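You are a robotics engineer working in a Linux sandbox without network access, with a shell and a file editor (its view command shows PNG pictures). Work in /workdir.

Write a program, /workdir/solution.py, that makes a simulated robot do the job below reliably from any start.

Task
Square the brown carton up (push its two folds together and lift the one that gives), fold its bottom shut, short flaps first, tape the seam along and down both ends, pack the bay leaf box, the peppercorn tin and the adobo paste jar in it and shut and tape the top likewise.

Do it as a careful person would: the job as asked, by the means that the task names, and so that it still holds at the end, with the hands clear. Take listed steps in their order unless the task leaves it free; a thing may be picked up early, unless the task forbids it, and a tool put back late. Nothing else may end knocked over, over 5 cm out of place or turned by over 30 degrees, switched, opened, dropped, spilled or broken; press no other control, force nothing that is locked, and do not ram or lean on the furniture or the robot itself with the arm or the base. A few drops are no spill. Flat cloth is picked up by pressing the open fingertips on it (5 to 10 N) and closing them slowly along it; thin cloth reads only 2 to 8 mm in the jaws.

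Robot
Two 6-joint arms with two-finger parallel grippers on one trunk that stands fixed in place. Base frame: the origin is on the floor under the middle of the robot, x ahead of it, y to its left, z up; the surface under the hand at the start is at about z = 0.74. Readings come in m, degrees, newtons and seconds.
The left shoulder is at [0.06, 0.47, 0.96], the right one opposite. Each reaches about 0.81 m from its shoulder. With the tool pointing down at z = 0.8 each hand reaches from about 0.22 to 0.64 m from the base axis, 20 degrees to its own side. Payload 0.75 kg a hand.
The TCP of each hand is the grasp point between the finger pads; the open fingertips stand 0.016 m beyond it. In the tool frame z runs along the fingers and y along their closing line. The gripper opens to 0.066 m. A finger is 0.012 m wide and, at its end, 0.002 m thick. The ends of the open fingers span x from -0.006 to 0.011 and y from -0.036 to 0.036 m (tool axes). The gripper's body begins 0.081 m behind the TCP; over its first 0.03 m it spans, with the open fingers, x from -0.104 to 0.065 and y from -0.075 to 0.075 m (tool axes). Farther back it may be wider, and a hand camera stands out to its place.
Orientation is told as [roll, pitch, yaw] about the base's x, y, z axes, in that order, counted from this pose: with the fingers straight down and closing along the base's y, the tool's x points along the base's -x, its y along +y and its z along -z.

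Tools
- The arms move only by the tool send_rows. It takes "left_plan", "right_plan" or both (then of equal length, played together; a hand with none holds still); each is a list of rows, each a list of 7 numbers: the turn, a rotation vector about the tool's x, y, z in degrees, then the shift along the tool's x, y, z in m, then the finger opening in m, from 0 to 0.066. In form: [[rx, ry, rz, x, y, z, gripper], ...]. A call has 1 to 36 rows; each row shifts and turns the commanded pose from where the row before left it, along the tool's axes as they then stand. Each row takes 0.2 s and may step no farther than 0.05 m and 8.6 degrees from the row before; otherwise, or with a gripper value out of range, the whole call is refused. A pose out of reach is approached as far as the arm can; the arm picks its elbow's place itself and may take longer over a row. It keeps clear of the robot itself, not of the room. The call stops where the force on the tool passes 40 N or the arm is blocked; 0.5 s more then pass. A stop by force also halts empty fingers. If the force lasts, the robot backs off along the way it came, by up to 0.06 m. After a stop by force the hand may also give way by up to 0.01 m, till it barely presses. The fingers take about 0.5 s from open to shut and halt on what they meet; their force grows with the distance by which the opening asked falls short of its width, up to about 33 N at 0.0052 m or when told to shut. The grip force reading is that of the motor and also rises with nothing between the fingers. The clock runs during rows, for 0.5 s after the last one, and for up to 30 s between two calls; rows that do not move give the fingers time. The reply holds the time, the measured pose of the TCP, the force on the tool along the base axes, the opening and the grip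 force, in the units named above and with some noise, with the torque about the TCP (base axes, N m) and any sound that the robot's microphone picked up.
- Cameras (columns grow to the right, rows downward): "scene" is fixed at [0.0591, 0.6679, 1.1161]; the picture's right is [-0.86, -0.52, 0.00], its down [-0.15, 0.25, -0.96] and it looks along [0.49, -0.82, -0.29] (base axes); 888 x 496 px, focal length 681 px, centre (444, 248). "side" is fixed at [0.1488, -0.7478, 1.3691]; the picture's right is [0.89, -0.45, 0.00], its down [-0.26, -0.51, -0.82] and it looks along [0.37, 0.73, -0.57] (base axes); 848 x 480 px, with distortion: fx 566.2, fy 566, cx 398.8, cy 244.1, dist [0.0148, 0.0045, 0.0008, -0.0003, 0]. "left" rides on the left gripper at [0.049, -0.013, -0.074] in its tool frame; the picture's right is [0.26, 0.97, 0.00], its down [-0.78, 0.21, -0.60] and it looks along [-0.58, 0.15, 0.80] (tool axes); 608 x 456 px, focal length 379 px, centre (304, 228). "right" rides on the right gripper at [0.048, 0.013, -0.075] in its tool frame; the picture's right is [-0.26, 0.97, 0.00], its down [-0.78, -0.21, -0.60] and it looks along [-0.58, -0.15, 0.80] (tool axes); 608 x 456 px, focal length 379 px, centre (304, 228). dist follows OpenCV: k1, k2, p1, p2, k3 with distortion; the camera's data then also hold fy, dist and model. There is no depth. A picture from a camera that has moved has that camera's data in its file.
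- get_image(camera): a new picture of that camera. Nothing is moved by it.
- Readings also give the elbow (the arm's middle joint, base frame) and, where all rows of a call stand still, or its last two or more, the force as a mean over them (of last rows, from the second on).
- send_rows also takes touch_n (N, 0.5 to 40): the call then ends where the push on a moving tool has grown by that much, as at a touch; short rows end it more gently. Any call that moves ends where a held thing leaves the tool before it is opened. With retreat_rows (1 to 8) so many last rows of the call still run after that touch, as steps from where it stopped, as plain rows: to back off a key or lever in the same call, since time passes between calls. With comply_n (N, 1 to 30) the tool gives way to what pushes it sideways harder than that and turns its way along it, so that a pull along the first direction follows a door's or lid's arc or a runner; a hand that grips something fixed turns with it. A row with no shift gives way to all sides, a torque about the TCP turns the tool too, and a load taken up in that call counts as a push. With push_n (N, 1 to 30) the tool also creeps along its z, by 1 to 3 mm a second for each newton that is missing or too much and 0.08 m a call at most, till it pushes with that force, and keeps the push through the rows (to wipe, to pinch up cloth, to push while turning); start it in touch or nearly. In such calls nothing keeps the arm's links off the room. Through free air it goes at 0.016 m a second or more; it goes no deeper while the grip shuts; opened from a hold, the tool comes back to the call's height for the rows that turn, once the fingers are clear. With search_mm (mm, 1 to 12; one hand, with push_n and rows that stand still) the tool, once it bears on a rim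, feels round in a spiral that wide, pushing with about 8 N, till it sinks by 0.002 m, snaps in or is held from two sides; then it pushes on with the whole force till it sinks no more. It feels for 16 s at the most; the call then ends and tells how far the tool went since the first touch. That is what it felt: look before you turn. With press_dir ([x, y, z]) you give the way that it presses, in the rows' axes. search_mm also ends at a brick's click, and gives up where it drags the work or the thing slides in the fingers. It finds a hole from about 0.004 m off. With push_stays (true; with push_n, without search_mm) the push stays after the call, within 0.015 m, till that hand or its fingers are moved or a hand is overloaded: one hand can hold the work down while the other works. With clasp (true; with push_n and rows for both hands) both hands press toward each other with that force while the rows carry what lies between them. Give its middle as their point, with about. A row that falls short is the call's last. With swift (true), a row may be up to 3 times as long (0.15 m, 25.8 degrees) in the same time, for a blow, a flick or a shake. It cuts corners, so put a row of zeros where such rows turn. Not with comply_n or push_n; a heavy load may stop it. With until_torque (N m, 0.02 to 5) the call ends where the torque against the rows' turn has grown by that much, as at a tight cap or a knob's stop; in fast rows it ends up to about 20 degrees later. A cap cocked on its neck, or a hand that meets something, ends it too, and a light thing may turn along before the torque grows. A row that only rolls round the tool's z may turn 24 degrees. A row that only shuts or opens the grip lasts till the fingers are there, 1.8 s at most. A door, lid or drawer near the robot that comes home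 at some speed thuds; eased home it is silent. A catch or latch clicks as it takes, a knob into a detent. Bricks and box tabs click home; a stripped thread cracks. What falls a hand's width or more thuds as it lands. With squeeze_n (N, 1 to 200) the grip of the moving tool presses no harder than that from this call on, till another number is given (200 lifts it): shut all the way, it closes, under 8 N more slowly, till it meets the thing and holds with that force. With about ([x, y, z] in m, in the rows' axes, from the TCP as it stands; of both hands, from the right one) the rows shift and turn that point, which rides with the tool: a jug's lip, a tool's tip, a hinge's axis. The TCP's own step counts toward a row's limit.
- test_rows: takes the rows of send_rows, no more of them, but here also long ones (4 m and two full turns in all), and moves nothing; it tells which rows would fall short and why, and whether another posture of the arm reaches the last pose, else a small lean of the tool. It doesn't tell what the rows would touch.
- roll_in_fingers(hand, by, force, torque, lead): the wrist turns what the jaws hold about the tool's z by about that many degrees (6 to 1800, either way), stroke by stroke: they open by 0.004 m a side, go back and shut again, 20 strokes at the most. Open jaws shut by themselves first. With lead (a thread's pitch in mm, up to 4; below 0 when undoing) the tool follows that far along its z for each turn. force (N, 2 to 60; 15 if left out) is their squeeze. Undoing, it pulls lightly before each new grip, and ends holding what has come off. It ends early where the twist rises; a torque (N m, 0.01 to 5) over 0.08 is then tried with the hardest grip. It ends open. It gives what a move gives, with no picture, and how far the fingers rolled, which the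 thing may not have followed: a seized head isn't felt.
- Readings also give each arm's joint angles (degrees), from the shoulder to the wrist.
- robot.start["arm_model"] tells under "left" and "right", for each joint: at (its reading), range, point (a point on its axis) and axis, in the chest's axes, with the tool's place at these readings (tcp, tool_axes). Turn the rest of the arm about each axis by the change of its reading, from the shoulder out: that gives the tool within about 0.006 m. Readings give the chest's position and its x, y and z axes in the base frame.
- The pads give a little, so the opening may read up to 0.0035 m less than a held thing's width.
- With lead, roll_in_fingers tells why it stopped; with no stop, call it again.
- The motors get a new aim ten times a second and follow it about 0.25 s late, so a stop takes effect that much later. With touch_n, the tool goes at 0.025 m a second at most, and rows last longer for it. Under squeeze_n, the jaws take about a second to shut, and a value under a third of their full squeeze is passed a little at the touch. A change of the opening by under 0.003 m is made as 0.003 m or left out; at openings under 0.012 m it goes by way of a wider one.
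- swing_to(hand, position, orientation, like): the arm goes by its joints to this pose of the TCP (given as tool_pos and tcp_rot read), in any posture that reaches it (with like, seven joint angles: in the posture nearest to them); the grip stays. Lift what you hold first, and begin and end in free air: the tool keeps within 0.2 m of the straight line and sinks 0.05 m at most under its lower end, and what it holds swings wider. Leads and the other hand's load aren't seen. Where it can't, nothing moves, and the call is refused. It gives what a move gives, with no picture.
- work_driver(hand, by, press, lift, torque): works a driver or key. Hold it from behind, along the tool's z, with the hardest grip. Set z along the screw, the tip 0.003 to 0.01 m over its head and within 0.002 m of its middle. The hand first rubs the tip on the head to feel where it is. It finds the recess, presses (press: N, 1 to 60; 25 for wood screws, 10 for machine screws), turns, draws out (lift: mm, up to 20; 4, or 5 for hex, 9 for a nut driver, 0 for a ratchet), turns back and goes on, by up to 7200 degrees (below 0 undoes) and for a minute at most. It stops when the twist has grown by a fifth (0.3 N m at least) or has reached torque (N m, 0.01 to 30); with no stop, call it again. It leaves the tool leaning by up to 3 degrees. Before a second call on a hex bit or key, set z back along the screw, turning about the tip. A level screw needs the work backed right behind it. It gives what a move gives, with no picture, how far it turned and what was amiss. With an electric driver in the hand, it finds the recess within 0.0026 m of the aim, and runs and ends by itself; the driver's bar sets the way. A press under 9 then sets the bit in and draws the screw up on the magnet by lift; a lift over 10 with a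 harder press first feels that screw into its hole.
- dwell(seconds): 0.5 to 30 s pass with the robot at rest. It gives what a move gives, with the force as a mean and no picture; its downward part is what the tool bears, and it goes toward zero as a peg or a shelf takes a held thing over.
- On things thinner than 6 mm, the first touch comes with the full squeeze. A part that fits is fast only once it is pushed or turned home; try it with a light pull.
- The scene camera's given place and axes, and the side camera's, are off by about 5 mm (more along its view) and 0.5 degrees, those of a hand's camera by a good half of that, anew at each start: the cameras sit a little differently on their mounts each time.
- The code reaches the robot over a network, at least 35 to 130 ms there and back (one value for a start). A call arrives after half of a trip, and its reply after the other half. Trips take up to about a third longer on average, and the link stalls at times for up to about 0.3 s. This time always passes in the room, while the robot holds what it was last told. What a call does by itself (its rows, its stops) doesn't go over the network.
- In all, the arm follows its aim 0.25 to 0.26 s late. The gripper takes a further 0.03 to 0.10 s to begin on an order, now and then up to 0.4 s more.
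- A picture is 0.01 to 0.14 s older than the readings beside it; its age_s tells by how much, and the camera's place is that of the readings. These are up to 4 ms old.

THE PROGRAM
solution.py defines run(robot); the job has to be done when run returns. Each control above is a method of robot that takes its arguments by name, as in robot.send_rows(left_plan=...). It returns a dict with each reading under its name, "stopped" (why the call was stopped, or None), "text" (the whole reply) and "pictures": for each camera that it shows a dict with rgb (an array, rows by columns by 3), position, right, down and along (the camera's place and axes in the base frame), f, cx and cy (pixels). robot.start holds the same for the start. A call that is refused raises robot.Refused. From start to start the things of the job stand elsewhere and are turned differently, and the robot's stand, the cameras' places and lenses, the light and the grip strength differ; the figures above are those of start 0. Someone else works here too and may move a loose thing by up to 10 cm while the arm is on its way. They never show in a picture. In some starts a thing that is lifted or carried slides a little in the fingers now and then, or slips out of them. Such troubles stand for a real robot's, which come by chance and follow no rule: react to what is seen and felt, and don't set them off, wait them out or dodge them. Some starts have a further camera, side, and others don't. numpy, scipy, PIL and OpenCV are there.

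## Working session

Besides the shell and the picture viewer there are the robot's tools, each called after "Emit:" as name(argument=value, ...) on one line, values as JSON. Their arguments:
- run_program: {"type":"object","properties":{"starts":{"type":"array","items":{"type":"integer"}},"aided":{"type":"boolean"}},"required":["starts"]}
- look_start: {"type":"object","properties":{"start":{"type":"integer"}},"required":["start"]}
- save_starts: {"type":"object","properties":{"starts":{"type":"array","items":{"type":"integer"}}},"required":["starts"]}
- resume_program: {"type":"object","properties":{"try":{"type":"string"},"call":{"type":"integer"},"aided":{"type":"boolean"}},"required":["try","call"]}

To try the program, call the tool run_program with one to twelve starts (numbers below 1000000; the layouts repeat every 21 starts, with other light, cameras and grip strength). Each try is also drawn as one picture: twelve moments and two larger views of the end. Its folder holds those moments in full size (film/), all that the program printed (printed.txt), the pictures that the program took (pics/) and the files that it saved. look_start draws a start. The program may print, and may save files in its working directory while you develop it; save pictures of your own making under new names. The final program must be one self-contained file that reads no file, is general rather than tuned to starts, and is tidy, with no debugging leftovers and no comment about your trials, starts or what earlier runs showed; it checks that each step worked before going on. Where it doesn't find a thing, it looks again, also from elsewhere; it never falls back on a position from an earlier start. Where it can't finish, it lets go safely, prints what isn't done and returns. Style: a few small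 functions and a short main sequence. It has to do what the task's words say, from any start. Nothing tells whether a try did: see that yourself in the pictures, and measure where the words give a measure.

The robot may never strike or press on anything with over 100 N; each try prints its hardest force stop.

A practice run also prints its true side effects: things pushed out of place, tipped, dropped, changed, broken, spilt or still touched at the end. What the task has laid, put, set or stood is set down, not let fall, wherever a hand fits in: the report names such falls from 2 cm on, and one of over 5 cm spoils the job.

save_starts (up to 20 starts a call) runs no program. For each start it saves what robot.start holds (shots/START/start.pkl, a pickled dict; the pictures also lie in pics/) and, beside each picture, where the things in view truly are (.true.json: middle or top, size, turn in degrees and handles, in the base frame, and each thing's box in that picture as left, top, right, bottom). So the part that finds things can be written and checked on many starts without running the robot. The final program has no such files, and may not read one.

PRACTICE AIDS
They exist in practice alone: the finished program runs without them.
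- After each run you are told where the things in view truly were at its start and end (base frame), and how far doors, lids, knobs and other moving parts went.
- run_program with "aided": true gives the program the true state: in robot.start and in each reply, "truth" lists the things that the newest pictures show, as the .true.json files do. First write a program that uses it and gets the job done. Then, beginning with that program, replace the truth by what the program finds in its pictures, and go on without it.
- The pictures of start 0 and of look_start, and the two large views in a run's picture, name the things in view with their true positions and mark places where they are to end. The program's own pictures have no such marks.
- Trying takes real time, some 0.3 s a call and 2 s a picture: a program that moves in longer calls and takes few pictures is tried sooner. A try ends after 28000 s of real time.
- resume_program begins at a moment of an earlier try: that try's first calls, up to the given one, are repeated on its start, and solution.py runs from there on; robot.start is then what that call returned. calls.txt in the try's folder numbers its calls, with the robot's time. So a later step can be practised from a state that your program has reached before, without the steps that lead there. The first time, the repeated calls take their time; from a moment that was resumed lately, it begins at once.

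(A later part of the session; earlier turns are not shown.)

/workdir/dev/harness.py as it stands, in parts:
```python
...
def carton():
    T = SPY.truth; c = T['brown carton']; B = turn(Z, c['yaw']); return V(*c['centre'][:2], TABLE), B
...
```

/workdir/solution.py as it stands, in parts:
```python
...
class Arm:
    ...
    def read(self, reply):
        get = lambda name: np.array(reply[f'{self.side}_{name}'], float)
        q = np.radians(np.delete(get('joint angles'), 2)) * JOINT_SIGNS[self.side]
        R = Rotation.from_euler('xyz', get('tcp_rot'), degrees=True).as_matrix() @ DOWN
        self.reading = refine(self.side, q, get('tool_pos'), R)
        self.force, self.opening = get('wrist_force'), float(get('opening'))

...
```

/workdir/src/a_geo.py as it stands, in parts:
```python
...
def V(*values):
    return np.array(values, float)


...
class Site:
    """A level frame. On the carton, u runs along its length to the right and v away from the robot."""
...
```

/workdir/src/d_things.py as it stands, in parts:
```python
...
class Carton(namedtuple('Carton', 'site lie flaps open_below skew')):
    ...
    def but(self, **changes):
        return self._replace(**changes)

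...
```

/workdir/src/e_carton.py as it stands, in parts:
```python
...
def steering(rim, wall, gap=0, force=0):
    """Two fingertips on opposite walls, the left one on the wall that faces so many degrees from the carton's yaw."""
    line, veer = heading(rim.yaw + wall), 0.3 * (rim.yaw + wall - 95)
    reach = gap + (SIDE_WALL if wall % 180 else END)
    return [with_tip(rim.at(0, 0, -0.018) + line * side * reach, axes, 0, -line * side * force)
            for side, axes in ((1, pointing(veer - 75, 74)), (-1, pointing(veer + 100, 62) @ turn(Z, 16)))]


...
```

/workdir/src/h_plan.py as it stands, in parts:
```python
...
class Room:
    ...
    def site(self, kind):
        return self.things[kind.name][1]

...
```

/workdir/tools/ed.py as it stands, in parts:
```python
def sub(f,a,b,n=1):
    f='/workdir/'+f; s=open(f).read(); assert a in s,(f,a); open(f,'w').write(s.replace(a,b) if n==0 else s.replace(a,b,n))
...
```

```bash
cd /workdir && grep -n "hasattr(job" tools/dry2.py; cat dry; cat mk.sh; cat dev/h2.py; cat src/z_main.py; wc -l src/*.py
```

```text
66:        if hasattr(job,'carton'):
#!/bin/sh
cd /workdir; python3 tools/dry2.py "range(0,21,2)" $1 > /tmp/d0.txt 2>&1 & python3 tools/dry2.py "range(1,21,2)" $1 > /tmp/d1.txt 2>&1; wait; cat /tmp/d0.txt /tmp/d1.txt | cut -c1-600
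#!/bin/sh
# dev build; STOP=name from the environment
cd /workdir; { cat src/[a-z]_*.py dev/h2.py; echo "STOP = '$STOP'"; } > solution.py; python3 -c "import ast;ast.parse(open('solution.py').read())"
import os, pickle, time, traceback, io
np.set_printoptions(precision=3, suppress=True, linewidth=170)
DRY = False
FITS = []
LOG = open('log.txt', 'w')
def say(*a, **k): print(*a, **k, file=LOG, flush=True)
class Spy:
    def __init__(s, robot, first=0):
        s.robot = robot; s.start = robot.start; s.Refused = robot.Refused; s.n = first; s.log = []; s.truth = {}; s.rig = None; s.rep = robot.start; s.note('start', {}, robot.start)
    def note(s, name, kw, rep):
        for t in rep.get('truth', []):
            n = t['name'].replace('brown carton ', ''); old = s.truth.get(n)
            if old and 'centre' in t and n in ('bay leaf box', 'peppercorn tin', 'adobo paste jar', 'pink tray', 'leaflet', 'red tape gun', 'brown carton'):
                far = all(np.linalg.norm(V(*r[h + '_tool_pos']) - c) > (0.13 if 'tin' in n or 'jar' in n or 'bay' in n else 0.22) for r in (rep, s.rep) if 'left_tool_pos' in r for h in ('left', 'right') for c in (V(*t['centre']), V(*old['centre'])))
                if (far or n in ('pink tray', 'leaflet')) and np.linalg.norm(V(*t['centre']) - old['centre']) > 0.006: say('    MOVED', n, old['centre'], t['centre'], old['yaw'], t['yaw'], t['tilt'], 'calls', old['call'], s.n)
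            s.truth[n] = dict(t, call=s.n)
        if 'left_tool_pos' in rep: s.rep = rep
        arms = {a.side: pickle.loads(pickle.dumps(a.__dict__)) for a in (s.rig.left, s.rig.right)} if s.rig else None
        s.log.append(dict(call=s.n, name=name, kw={k: v for k, v in kw.items() if 'plan' not in k}, arms=arms,
                          rep={k: ({c: {a: b for a, b in p.items() if a != 'rgb'} for c, p in v.items()} if k == 'pictures' else v) for k, v in rep.items()}))
        if name not in ('start', 'get_image'):
            for line in rep['text'].split('\n'):
                if line.strip() and not line.startswith(('t:', 'left_', 'right_', 'chest', 'left joints', 'right joints', 'truth', 'stops so far')): say('    call', s.n, line[:230])
    def __getattr__(s, name):
        def call(**kw):
            rep = getattr(s.robot, name)(**kw); s.n += 1; s.note(name, kw, rep); return rep
        return call
NAMES = {'tray': 'pink tray', 'tape gun': 'red tape gun', 'flat carton': 'brown carton'}
def told(kind, site, text):
    T = SPY.truth; out = ['      saw', kind.name, site.place[:2], '%.1f' % site.yaw]
    if kind is BOX and 'left wall' in T and 'right wall' in T:
        a, b = V(*T['left wall']['centre']), V(*T['right wall']['centre']); t = dict(centre=(a + b) / 2, yaw=bearing(b - a), call=min(T['left wall']['call'], T['right wall']['call']))
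        text += ' w %.1f' % T['left wall']['now'] + ' | ' + ' | '.join(FITS); FITS.clear()
    else: t = T.get(NAMES.get(kind.name, kind.name))
    if t:
        c = V(*t['centre']) + (heading(t['yaw']) * 0.075 if kind is FLAT else 0)
        out += ['err', ((site.place - c)[:2] * 1000).round().astype(int), '%.1f' % ((site.yaw - t['yaw'] + 90) % 180 - 90) if kind.period else '', 'old' if t['call'] < SPY.n - 4 else '']
    say(*out, text)
def peek(arm): SPY.rig.look(arm)
def show(tag='', thing=None):
    T = SPY.truth; g = lambda n: T.get(n, {}).get('now'); c = T.get('brown carton', {}); r = SPY.rig
    f = lambda v: '/'.join('-' if x is None else f'{x:.0f}' for x in v)
    out = [f"[{SPY.n}] {tag} t={SPY.rep['t']:.0f}"] + [f"{a.side[0]}:e{f((a.at[0] - a.goal[0]) * 1000)} F{f(a.force)} o{a.opening * 1000:.0f}" + (f' J{f(np.degrees(a.reading - a.target))}' if np.abs(a.reading - a.target).max() > 0.1 else '') for a in (r.left, r.right)]
    if T: out += ['w', g('left wall'), 'b', f([g(n + ' bottom flap') for n in ('left', 'right', 'front', 'back')]), 't', f([g(n + ' top flap') for n in ('left', 'right', 'front', 'back')]), f(V(*c.get('centre', (0, 0, 0))) * 1000), f([c.get('yaw'), c.get('tilt')])]
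    t = T.get('red tape gun' if thing == 1 else thing.name) if thing else None
    if t:
        arm = min(r.arms, key=lambda a: np.linalg.norm(a.at[0] - t['centre'])); p, R = arm.at
        out += ['|', f(V(*t['centre']) * 1000), f([t['yaw'], t['tilt']]), 'in hand', f(R.T @ (V(*t['centre']) - p) * 1000), 'old' if t['call'] != SPY.n else '']
    say(*out)
NAMES_OF_STEPS = 'survey plan square upend b_tape1 b_spin b_tape2 back stand pack1 pack2 pack3 t_tape1 t_spin t_tape2 gun'.split()
real_run, real_insist, RealRig = run, Job.insist, Rig
def insist(job, step):
    SPY.job = job; real_insist(job, step); name = NAMES_OF_STEPS.pop(0); say('CHECKPOINT', name, SPY.n, 't=%.0f' % SPY.rep['t'])
    if name == STOP: raise SystemError('stop')
Job.insist = insist
def Rig(robot):
    SPY.rig = RealRig(robot); return SPY.rig
def run(robot):
    global SPY
    SPY = Spy(robot)
    try: real_run(SPY)
    except Exception: say('FAILED', *[l for l in traceback.format_exc().split('\n') if 'File' in l or 'Error' in l or 'Trouble' in l][-6:], sep='\n')
    finally: pickle.dump(SPY.log, open('log.pkl', 'wb'))


def steps_of(job):
    return [('finding the things', job.survey),
            ('making room', job.make_room),
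            ('squaring the carton up', job.square_up),
            ('turning its bottom up', job.upend),
            ('shutting its bottom and taping one end', job.tape_end),
            ('turning it round', job.turn_round),
            ('taping the other end of its bottom', job.tape_end),
            ('laying it on its side', lambda: job.turn_over(LAY_BACK)),
            ('standing it up', lambda: job.turn_over(STAND_UP)),
            *[(f'packing thing {count} of 3', lambda count=count: job.pack(count)) for count in (1, 2, 3)],
            ('shutting its top and taping one end', job.tape_end),
            ('turning it round again', job.turn_round),
            ('taping the other end of its top', lambda: job.tape_end(last=True)),
            ('putting the tape gun back', job.return_gun)]


def run(robot):
    job = Job(Rig(robot))
    steps = steps_of(job)
    try:
        while steps:
            job.insist(steps[0][1])
            del steps[0]
    except Trouble as trouble:
        print(f'Stopped, as {trouble}. Not done:', '; '.join(name for name, _ in steps))
        job.give_up()
    for flaw in job.flaws:
        print('Not sure to be right:', flaw)
    if not steps and not job.flaws:
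        print('The carton is packed, and taped below and above.')
  196 src/a_geo.py
  249 src/b_arm.py
  279 src/c_see.py
   42 src/d_survey.py
  183 src/d_things.py
  205 src/e_carton.py
  139 src/f_flaps.py
  120 src/g_tape.py
  171 src/h_plan.py
  172 src/i_pack.py
  285 src/k_job.py
   33 src/z_main.py
 2074 total
```

```bash
cd /workdir && cat tools/dry2.py
```

```text
# kinematic dry run of the whole job with vision stubbed: unreachable poses, tight spans, near misses of swings
import sys,os,pickle,types,traceback
exec(open('/workdir/tools/plans.py').read().split("if __name__=='__main__':\n  for")[0])
os.makedirs('/tmp/dry',exist_ok=True); os.chdir('/tmp/dry')
VERB=len(sys.argv)>2; NOTES=[]
say=(lambda *a: print(STEP,*a) if str(a[0]).startswith('    site') else None) if VERB and sys.argv[2]=='s' else lambda *a:None
_ntp=Job.next_to_pack
def ntp(s):
    kind,g,relay=_ntp(s); c=route(s.room,kind)[0]; f=lambda g:'%s az%.0f t%d a%.0f l%d v%d'%(g[0][0],g[1],g[2],g[3]*1000,g[4],g[5])
    if VERB and (relay or c>2): NOTES.append('\n     %s %.1f %s %s'%(kind.name[:3],c,f(g),relay and (str(relay[0].place[:2].round(2))+f(relay[1])) or ''))
    return kind,g,relay
Job.next_to_pack=ntp
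show=told=peek=lambda *a:None
class Fake:
    Refused=Exception
    def __init__(s): s.start=pickle.load(open('/workdir/shots/0/start.pkl','rb')); s.t=0; s.n=0
    def rep(s):
        r=dict(s.start,stopped=None,text='',t=s.t,pictures={},heard='rip'); s.n+=1
        for a in rig.arms:
            p,R=forward(a.side,a.target); h=a.side
            r[h+'_tool_pos']=p; r[h+'_tcp_rot']=Rotation.from_matrix(R@DOWN).as_euler('xyz',degrees=True); r[h+'_joint angles']=np.insert(np.degrees(a.target*JOINT_SIGNS[h]),2,0); r[h+'_opening']=a.grip or (0.05 if STEP.startswith('pack') else 0.022)
        return r
    def send_rows(s,**kw): s.t+=0.5+0.2*len(kw.get('left_plan') or kw['right_plan']); return s.rep()
    def dwell(s,seconds): return s.rep()
Rig.look=lambda s,a: types.SimpleNamespace(arm=a,marks=lambda c:np.ones(3))
def calibrate(rig):
    park(rig, rig.left); view_from(rig, rig.right, (0.3, -.24, 1.17), V(.42,-.24,TABLE), 90)
    for arm in (rig.right, rig.left):
        for eye, roll in CALIBRATION_VIEWS[arm.side]: view_from(rig, arm, eye, FLAT0.at(.07,0), roll)
        park(rig, arm)
    return FLAT0,[]
def find(views,kind,middle,size):
    if kind is FLAT: return job.carton.site.moved(u=.075)
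    return job.room.site(kind) if kind.name in job.room.things else ROOM.site(kind)
fit_thing=lambda views,kind,rough: (1,1,rough)
bare_depth=lambda v,m: ROOM.back
fit_carton=lambda views,g:(1 if g is job.guesses[0] else 0,1,g)
bare_length=slot_width=lambda *a:0
def _ip(s,kind):
    view_from(s.rig, s.rig.right, s.carton.site.at(0, 0, 0.38), s.carton.site.place, 40); return False
Job.is_packed=_ip
_so=spring_open
def spring_open(rig,flat):
    rig.go(None, at_right_fold(flat, 0, -4 * Z, gap=0.023, lift=-0.009), 0.004); rig.go(None, at_right_fold(flat,0)); rig.go(*squeezing(flat,0)); rig.go(*squeezing(flat,16)); return 0,24
oldmove=Rig.move
def move(rig,left=None,right=None,shortfall=0,**o):
    fr=sys._getframe(1); travel=fr.f_code.co_name=='travel'
    while fr.f_code.co_name in('travel','go','one','send','view_from','park','follow','settle','hover_over','lower_round'): fr=fr.f_back
    where=f'{STEP}:{fr.f_code.co_name}:{fr.f_lineno}'; clouds=[]
    for a,path in ((rig.left,left),(rig.right,right)):
        if not path: clouds.append([a.goal[0]+np.vstack([HAND_POINTS,*finger_points(a.grip)])@a.goal[1].T]); continue
        q=a.target; Q=[q]; W=[]; C=[]
        for k in path:
            q1=inverse(a.side,k[0],k[1],q)
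            if q1 is None: print('   unreachable',where,a.side,k[0],'span',np.linalg.norm(k[0]-k[1][:,2]*HAND-SHOULDER[a.side]).round(3),'q',np.degrees(q).round()); break
            q=q1; Q.append(q); W.append(k[0]-k[1][:,2]*HAND); C.append(k[0]+np.vstack([HAND_POINTS,*finger_points(k[2])])@k[1].T)
        clouds.append(C)
        if not W: continue
        Q=np.degrees(Q); W=np.array(W); span=np.linalg.norm(W-SHOULDER[a.side],axis=1); n=[]
        if span.max()>.583: n.append('span %.3f'%span.max())
        if span.min()<.19: n.append('span %.3f'%span.min())
        g=distance_beyond(*(np.vstack(C)[:, ::2] - PLATFORM).T).min()
        if g<0.012: n.append('platform %.0f'%(g*1000))
        if np.abs(np.diff(Q,axis=0)).max()>15: n.append('jump %.0f'%np.abs(np.diff(Q,axis=0)).max())
        if not travel and np.abs(Q[:,4]).min()<12: n.append('j5 %.0f'%np.abs(Q[:,4]).min())
        if hasattr(job,'carton'):
            r=Room(0,0); r.things={k:v for k,v in job.room.things.items() if k!='carton' and not (k=='tape gun' and 'gun' in fr.f_code.co_name) and not(STEP.startswith('pack') and fr.f_code.co_name in('pick','put_down','put_in') and k in('tray',fr.f_locals['kind'].name))}
            if travel and job.carton.skew<45:
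                top={'lying':.157,'inverted':.177,'upright':.105}[job.carton.lie]+(0 if job.carton.lie=='lying' or job.carton.flaps==SHUT else .076)
                r.note(BOX._replace(hull=(END,.127 if job.carton.lie=='lying' else SIDE_WALL,0,top)),job.carton.site)
            for k,v in r.things.items():
                one=Room(0,0); one.things={k:v}; g=one.gap(np.vstack(C))
                if g<(.015 if travel else .006): n.append('%s %.0f'%(k,g*1000))
        if n: NOTES.append(f'{where} {a.side[0]} '+' '.join(n))
    if all(clouds):
        g=min(np.linalg.norm(clouds[0][min(i,len(clouds[0])-1)][::3,None]-clouds[1][min(i,len(clouds[1])-1)][::3],axis=2).min() for i in range(0,max(map(len,clouds)),2))
        if g<(.012 if 'near_flap' in where else .03): NOTES.append(f'{where} hands %.0f'%(g*1000))
    return oldmove(rig,left,right,**o)
Rig.move=move
seen=set(); exec(open('/workdir/src/z_main.py').read()); NM='survey plan square upend b_tape1 b_spin b_tape2 back stand pack1 pack2 pack3 t_tape1 t_spin t_tape2 gun'.split()
for s in eval(sys.argv[1]):
    ROOM,FLAT0=true_room(s); robot=Fake(); rig=Rig(robot); job=Job(rig); NOTES.clear()
    todo=[(n,f) for n,(_,f) in zip(NM,steps_of(job))]
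    try:
        for STEP,f in todo: f()
    except Exception as e: print('FAILED',STEP,[l.strip()[-45:] for l in traceback.format_exc().split('\n') if 'File' in l][-3:],e)
    new=[n for n in dict.fromkeys(NOTES) if n not in seen]; seen|=set(new)
    print('#',s,'t %.0f calls %d'%(robot.t,robot.n),'; '.join(new))
```

```bash
cd /workdir && sed -i "s/if hasattr(job,'carton'):/if job.carton is not None:/" tools/dry2.py && ./mk.sh && ./dry | cut -c1-330
```

```text
# 0 t 1089 calls 507 b_spin:steer:195 l j5 11; pack1:pick:89 l peppercorn tin 6
# 2 t 1090 calls 507 
# 4 t 1141 calls 507 pack1:pick:89 l peppercorn tin 5; t_tape1:fold_long_flaps:119 l platform 8; t_tape1:fold_long_flaps:127 l platform 8
# 6 t 1067 calls 499 
# 8 t 1077 calls 500 pack1:pick:89 r adobo paste jar -3; pack1:pick:90 r adobo paste jar 3; pack1:pick:95 r adobo paste jar 3; pack2:put_in:130 r span 0.583
# 10 t 1116 calls 508 
# 12 t 1125 calls 513 pack3:put_in:122 r span 0.589; pack3:put_in:124 r span 0.586; pack3:put_in:130 r span 0.593; pack3:_ip:40 r span 0.590
# 14 t 1109 calls 512 square:square:114 l peppercorn tin 5; square:square:122 l peppercorn tin 6; pack1:pick:89 r peppercorn tin 5
# 16 t 1121 calls 514 t_tape1:fold_long_flaps:119 l platform 7; t_tape1:fold_long_flaps:127 l platform 7; t_spin:steer:195 l platform 5; t_spin:steer:197 l platform 5; t_spin:steer:198 l platform 9; t_spin:steer:201 l platform 9; t_spin:steer:195 l platform -2; t_spin:steer:197 l platform -2; t_spin:steer:198 l platform -2; t_sp
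# 18 t 1140 calls 519 
# 20 t 1070 calls 481 
# 1 t 1128 calls 501 b_spin:steer:195 l j5 11
# 3 t 1120 calls 501 
# 5 t 1140 calls 518 
# 7 t 1154 calls 516 square:swivel:33 r platform 9; square:swivel:35 r platform 9; square:swivel:36 r platform 10
# 9 t 1136 calls 519 t_tape1:fold_long_flaps:119 l platform 12; t_tape1:fold_long_flaps:127 l platform 12; t_spin:steer:195 l platform 5; t_spin:steer:197 l platform 5; t_spin:steer:198 l platform 8; t_spin:steer:201 l platform 8
# 11 t 1122 calls 501 
# 13 t 1126 calls 519 
# 15 t 1116 calls 501 
# 17 t 1041 calls 482 square:square:114 l bay leaf box -8; square:square:122 l tray 5 bay leaf box -0; stand:tumble:178 l bay leaf box 5
# 19 t 1127 calls 489 
```

```bash
cd /workdir && cat src/k_job.py
```

```text
# ---------------------------------------------------------------- the job

class Job:
    """The steps of the job. Each sees what came of it, and can be begun again after trouble."""

    def __init__(self, rig):
        self.rig = rig
        self.guesses = []               # what the carton may be like, the likeliest first
        self.in_hand = None             # the arm that holds something, what that is, and how to put it back
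        self.waiting = [BAY, TIN, JAR]
        self.flaws = []
        self.pivot = HOME.place         # where the carton is turned round
        self.room = self.carton = self.views = self.landing = self.gun_home = self.parking = None

    def survey(self):
        rig = self.rig
        flat, views = calibrate(rig)
        foot = flat.points(FLAT_RIM)[:, 0]
        room = self.room = Room(min(0.29, foot.min()), foot.max() + 0.02)
        if room.back < 0.57:
            behind = V(room.back, HOME.place[1], TABLE)
            room.back = max(room.back, bare_depth(view_from(rig, rig.right, behind + V(-0.17, 0, 0.42), behind), behind))
        say('    front %.3f back %.3f (%.3f)' % (room.front, room.back, foot.max() + 0.02))
        for arm, kind, side in ((rig.right, GUN, V(0.45, -0.57, TABLE)), (rig.left, TRAY, V(0.48, 0.15, TABLE))):
            room.note(kind, look_for(rig, arm, kind, find(views, kind, side, 0.3) or Site(side, 0)))
        for kind in self.waiting:
            room.note(kind, look_for(rig, rig.left, kind, find(views, kind, room.site(TRAY).place, 0.15) or room.site(TRAY)))
        park(rig, rig.left)
        self.gun_home, self.carton = room.site(GUN), Carton(flat, 'lying', STANDING, True, 88)

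    def make_room(self):
        """Chooses where to work, and moves the gun aside if it is in the way there."""
        room = self.room
        squaring = squaring_site(room, self.carton.site, [GUN])
        inverted = closing_site(room, self.carton.but(lie='inverted'), [GUN])
        upright = closing_site(room, self.carton.but(lie='upright'), [GUN, *self.waiting])
        self.landing = {'inverted': landing_site(room, UPEND, inverted, 0), 'lying': lying_site(room),
                        'upright': landing_site(room, STAND_UP, upright, 0.07)}
        clasps = [(squaring, UPEND, False), (self.landing['inverted'], UPEND, True),
                  (self.landing['lying'], STAND_UP, False), (self.landing['upright'], STAND_UP, True)]
        self.parking = parking_site(room, self.gun_home, squaring, clasps)
        if not parking_site(room, room.site(GUN), squaring, clasps[:2]).near(room.site(GUN), 0.012, 5):
            self.fetch_gun()
            self.lay_gun(self.parking)

    def fetch_gun(self):
        gun = self.room.note(GUN, look_for(self.rig, self.rig.right, GUN, self.room.site(GUN)))
        self.in_hand = self.rig.right, GUN, lambda: self.lay_gun(gun)
        take_gun(self.rig, gun)

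    def lay_gun(self, site):
        lay_gun_down(self.rig, self.room.note(GUN, site))
        self.in_hand = None

    def return_gun(self):
        for _ in range(3):
            if look_for(self.rig, self.rig.right, GUN, self.room.site(GUN)).near(self.gun_home, 0.025, 15):
                return
            self.fetch_gun()
            self.lay_gun(self.gun_home)
        raise Trouble('the tape gun is not in its place')

    def see(self, arms=None):
        """Finds the carton again, and which of the guesses about it is right."""
        for _ in range(3):
            self.views = carton_views(self.rig, arms or self.rig.arms, self.guesses[0])
            fits = sorted((fit_carton(self.views, guess) for guess in self.guesses), key=lambda fit: -fit[0])
            if {SHUT, AJAR} <= {guess.flaps for guess in self.guesses}:
                is_shut = slot_width(self.views[-1], fits[0][2].rim) < 0.005
                say('      slot %.0f' % (1000 * slot_width(self.views[-1], fits[0][2].rim)))
                fits = [fit for fit in fits if (fit[2].flaps == SHUT) == is_shut]
            _, share, self.carton = fits[0]
            told(BOX, self.carton.site, '')
            if share > 0.4 and self.carton.site.near(self.guesses[0].site, 0.05, 360):
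                self.guesses = [self.carton]
                return self.carton
            self.guesses = [guess.but(site=Site(self.carton.site.place, guess.site.yaw)) for guess in self.guesses]
        raise Trouble('the carton is not seen as it should be')

    def expect(self, **changes):
        """Notes what a move should make of the carton, beside what it was before."""
        self.guesses = [self.carton.but(**changes), self.carton]

    def carry(self, choose):
        """Carries the carton to the site that is chosen for it, unless it may stay where it is."""
        for _ in range(3):
            before, goal = self.carton, choose()
            if before.site.near(goal, 0.012, 5):
                return
            self.expect(site=goal)
            tumble(self.rig, before.site, goal, shifting(self.room, before, goal))
            self.see()
        raise Trouble('the carton could not be moved to its place')

    def place_flat(self):
        for tries in range(8):
            flat = look_for(self.rig, self.rig.right, FLAT, self.carton.site.moved(u=0.075)).moved(u=-0.075)
            self.carton = self.carton.but(site=flat, skew=90)
            goal = squaring_site(self.room, flat)
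            if flat.near(goal, 0.006 + 0.002 * tries, 2 + 0.5 * tries):
                return
            degrees = goal.yaw - flat.yaw
            stop = swivelling_site(self.room, flat, goal) if abs(degrees) > 2 else goal
            if abs(degrees) > 2 and flat.near(stop, 0.025, 1):
                self.expect(site=swivelled(flat, degrees))
                swivel(self.rig, flat, degrees)
            else:
                self.expect(site=Site(stop.place, flat.yaw))
                slide(self.rig, flat, stop.place)
            self.carton = self.guesses[0]
        raise Trouble('the flat carton could not be moved to its place')

    def square_up(self):
        for _ in range(3):
            if self.carton.lie != 'lying' or self.carton.skew < 5:
                return
            if self.carton.skew > 80:
                self.place_flat()
            self.guesses = [self.carton.but(skew=skew) for skew in (0, 40, 85)]
            square(self.rig, self.carton.site, min(84, 90 - self.carton.skew))
            self.see()
        raise Trouble('the carton does not stay square')

    def upend(self):
        self.square_up()
        self.turn_over(UPEND)

    def turn_over(self, how):
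        before = self.carton
        if before.lie == how.before:
            self.expect(site=self.landing[how.after], lie=how.after, flaps=STANDING, open_below=how is UPEND,
                        skew=before.skew * (how is UPEND))
            tumble(self.rig, before.site, self.landing[how.after], how)
            self.see()
        if self.carton.lie != how.after:
            raise Trouble('the carton did not turn over')

    def shut(self):
        """Folds the upper flaps, and leaves the left hand holding the long ones down."""
        rig = self.rig
        self.carry(lambda: closing_site(self.room, self.carton, [GUN, BOX], self.carton.site))
        for before, after, fold in ((STANDING, SHORT_IN, fold_short_flaps), (SHORT_IN, NEAR_IN, fold_near_flap)):
            if self.carton.flaps == before:
                self.expect(flaps=after)
                fold(rig, self.carton.rim)
                if self.see().flaps != after:
                    raise Trouble('a flap did not stay folded')
        before = self.carton
        if before.flaps == SHUT:
            return take_hold(rig, before.rim)
        self.guesses = [before.but(flaps=flaps) for flaps in (SHUT, AJAR, NEAR_IN)]
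        fold_long_flaps(rig, before.rim, 30 * (before.flaps == AJAR))
        if self.see([rig.right]).flaps != SHUT:
            raise Trouble('the long flaps are not shut')

    def tape_end(self, last=False):
        """Shuts the carton, and tapes the right half of its seam and the end wall below that."""
        rig = self.rig
        for _ in range(3):
            self.shut()
            rim = self.carton.rim
            self.guesses = [self.carton, self.carton.but(flaps=AJAR)]
            self.fetch_gun()
            tape_half(rig, rim)
            let_go(rig, rim)
            self.lay_gun(self.gun_home if last else self.parking)
            if self.see().flaps != SHUT:
                raise Trouble('the tape does not hold the flaps')
            if is_taped(rig, self.carton.rim):
                return
        self.flaws.append('the tape has a gap')

    def turn_round(self):
        """Turns the carton end for end, in three stages."""
        if self.carton.site.yaw > -120:
            self.carry(lambda: turning_site(self.room, self.carton))
            self.pivot = self.carton.site.place
        for yaw in (-130, -220, HOME.yaw - 180):
            before = self.carton
            if before.site.yaw > yaw + 12:
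                self.expect(site=Site(self.pivot, yaw))
                lead = V(-0.01, 0.004, -5) * (before.lie == 'upright')      # when full, it trails the fingers
                steer(self.rig, before.rim, before.but(site=Site(self.pivot + lead * V(1, 1, 0), yaw + lead[2])).rim)
                if self.see().site.yaw > yaw + 12:
                    raise Trouble('the carton did not turn round')
        self.carton = self.carton.but(site=self.carton.site.moved(yaw=180))
        self.guesses = [self.carton]

    def next_to_pack(self):
        """The first thing that can be packed with ease, or else the easiest, and its route."""
        routes = []
        for kind in self.waiting:
            routes.append((*route(self.room, kind), kind))
            say('    route', kind.name, '%.1f' % routes[-1][0], routes[-1][1], routes[-1][2] and (routes[-1][2][0].place[:2], routes[-1][2][1]))
            if routes[-1][0] < 9:
                break
        cost, grasp, relay, kind = min(routes, key=lambda choice: choice[0])
        if cost > 200:
            raise Trouble(f'the {kind.name} is out of reach')
        return kind, grasp, relay

    def is_packed(self, kind):
        """Looks into the carton, and strikes a thing off if it is seen there."""
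        box = self.carton.site
        view = view_from(self.rig, self.rig.right, box.at(0, 0, 0.38), box.place, 40)
        inside = view.cover([box.points(block((-0.105, 0.105), (-0.07, 0.07), (0.01, 0.05)))], view.pose)
        say('    inside', [(k.name[:3], int((view.marks(k.colour)[inside > 0] > 0.5).sum())) for k in (BAY, TIN, JAR)])
        if (view.marks(kind.colour)[inside > 0] > 0.5).sum() < 300:
            return False
        self.waiting.remove(kind)
        del self.room.things[kind.name]
        return True

    def pack_one(self):
        """Takes the next thing to the carton, by way of a spot between the hands if need be."""
        rig, room = self.rig, self.room
        room.note(BOX, self.carton.site)
        for _ in range(4):
            kind, grasp, relay = self.next_to_pack()
            arm = getattr(rig, grasp.side)
            park(rig, rig.left if arm is rig.right else rig.right)
            before = room.site(kind)
            item = room.note(kind, look_for(rig, arm, kind, before))
            if not item.near(before, 0.02, 360) or kind.period and abs(sind(item.yaw - before.yaw)) > 0.17:
                continue
            self.in_hand = arm, kind, lambda: put_down(rig, arm, kind, item, grasp)
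            pick(rig, arm, kind, item, grasp)
            if relay:
                put_down(rig, arm, kind, room.note(kind, relay[0]), relay[1])
                self.in_hand = None
                continue
            put_in(rig, kind, self.carton.site)
            self.in_hand = None
            if not self.is_packed(kind):
                self.flaws.append(f'the {kind.name} is not seen in the carton')
                self.waiting.remove(kind)
                del room.things[kind.name]
            return self.see()
        raise Trouble(f'the {kind.name} could not be brought to the carton')

    def pack(self, count):
        while len(self.waiting) > 3 - count:
            self.pack_one()

    def withdraw(self):
        """Lifts both hands clear; puts back what one of them holds, or looks for what it has lost."""
        rig = self.rig
        rig.move(*[arm.line(*way_out(arm), step=0.015) for arm in rig.arms])
        for arm in rig.arms:
            rig.anchor(arm)
        if not self.in_hand:
            return
        (arm, kind, put_back), self.in_hand = self.in_hand, None
        if arm.grip == 0 and arm.opening > 0.012:
            return put_back()
        arm.load, arm.lever = (0, NONE), NONE
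        if arm.grip == 0:
            below = self.room.note(kind, Site(V(*arm.at[0][:2], TABLE), self.room.site(kind).yaw))
            if kind is GUN or not self.is_packed(kind):
                find_fallen(rig, self.room, arm, kind, below)

    def insist(self, step):
        """Tries a step till it works; after trouble, withdraws and looks at the carton first."""
        for tries in range(5):
            try:
                if tries:
                    self.withdraw()
                    if self.guesses:
                        self.see()
                return step()
            except Trouble as error:
                trouble = error
                say('TROUBLE', error, '@', [f.name for f in traceback.extract_tb(error.__traceback__)][1:])
        raise trouble

    def give_up(self):
        """Puts down what is held, returns the gun if that can be done, and takes the hands away."""
        for step in (self.withdraw, self.gun_home and self.return_gun, self.withdraw):
            try:
                if step:
                    step()
            except Trouble as trouble:
                print('Not cleared away, as', trouble)
```

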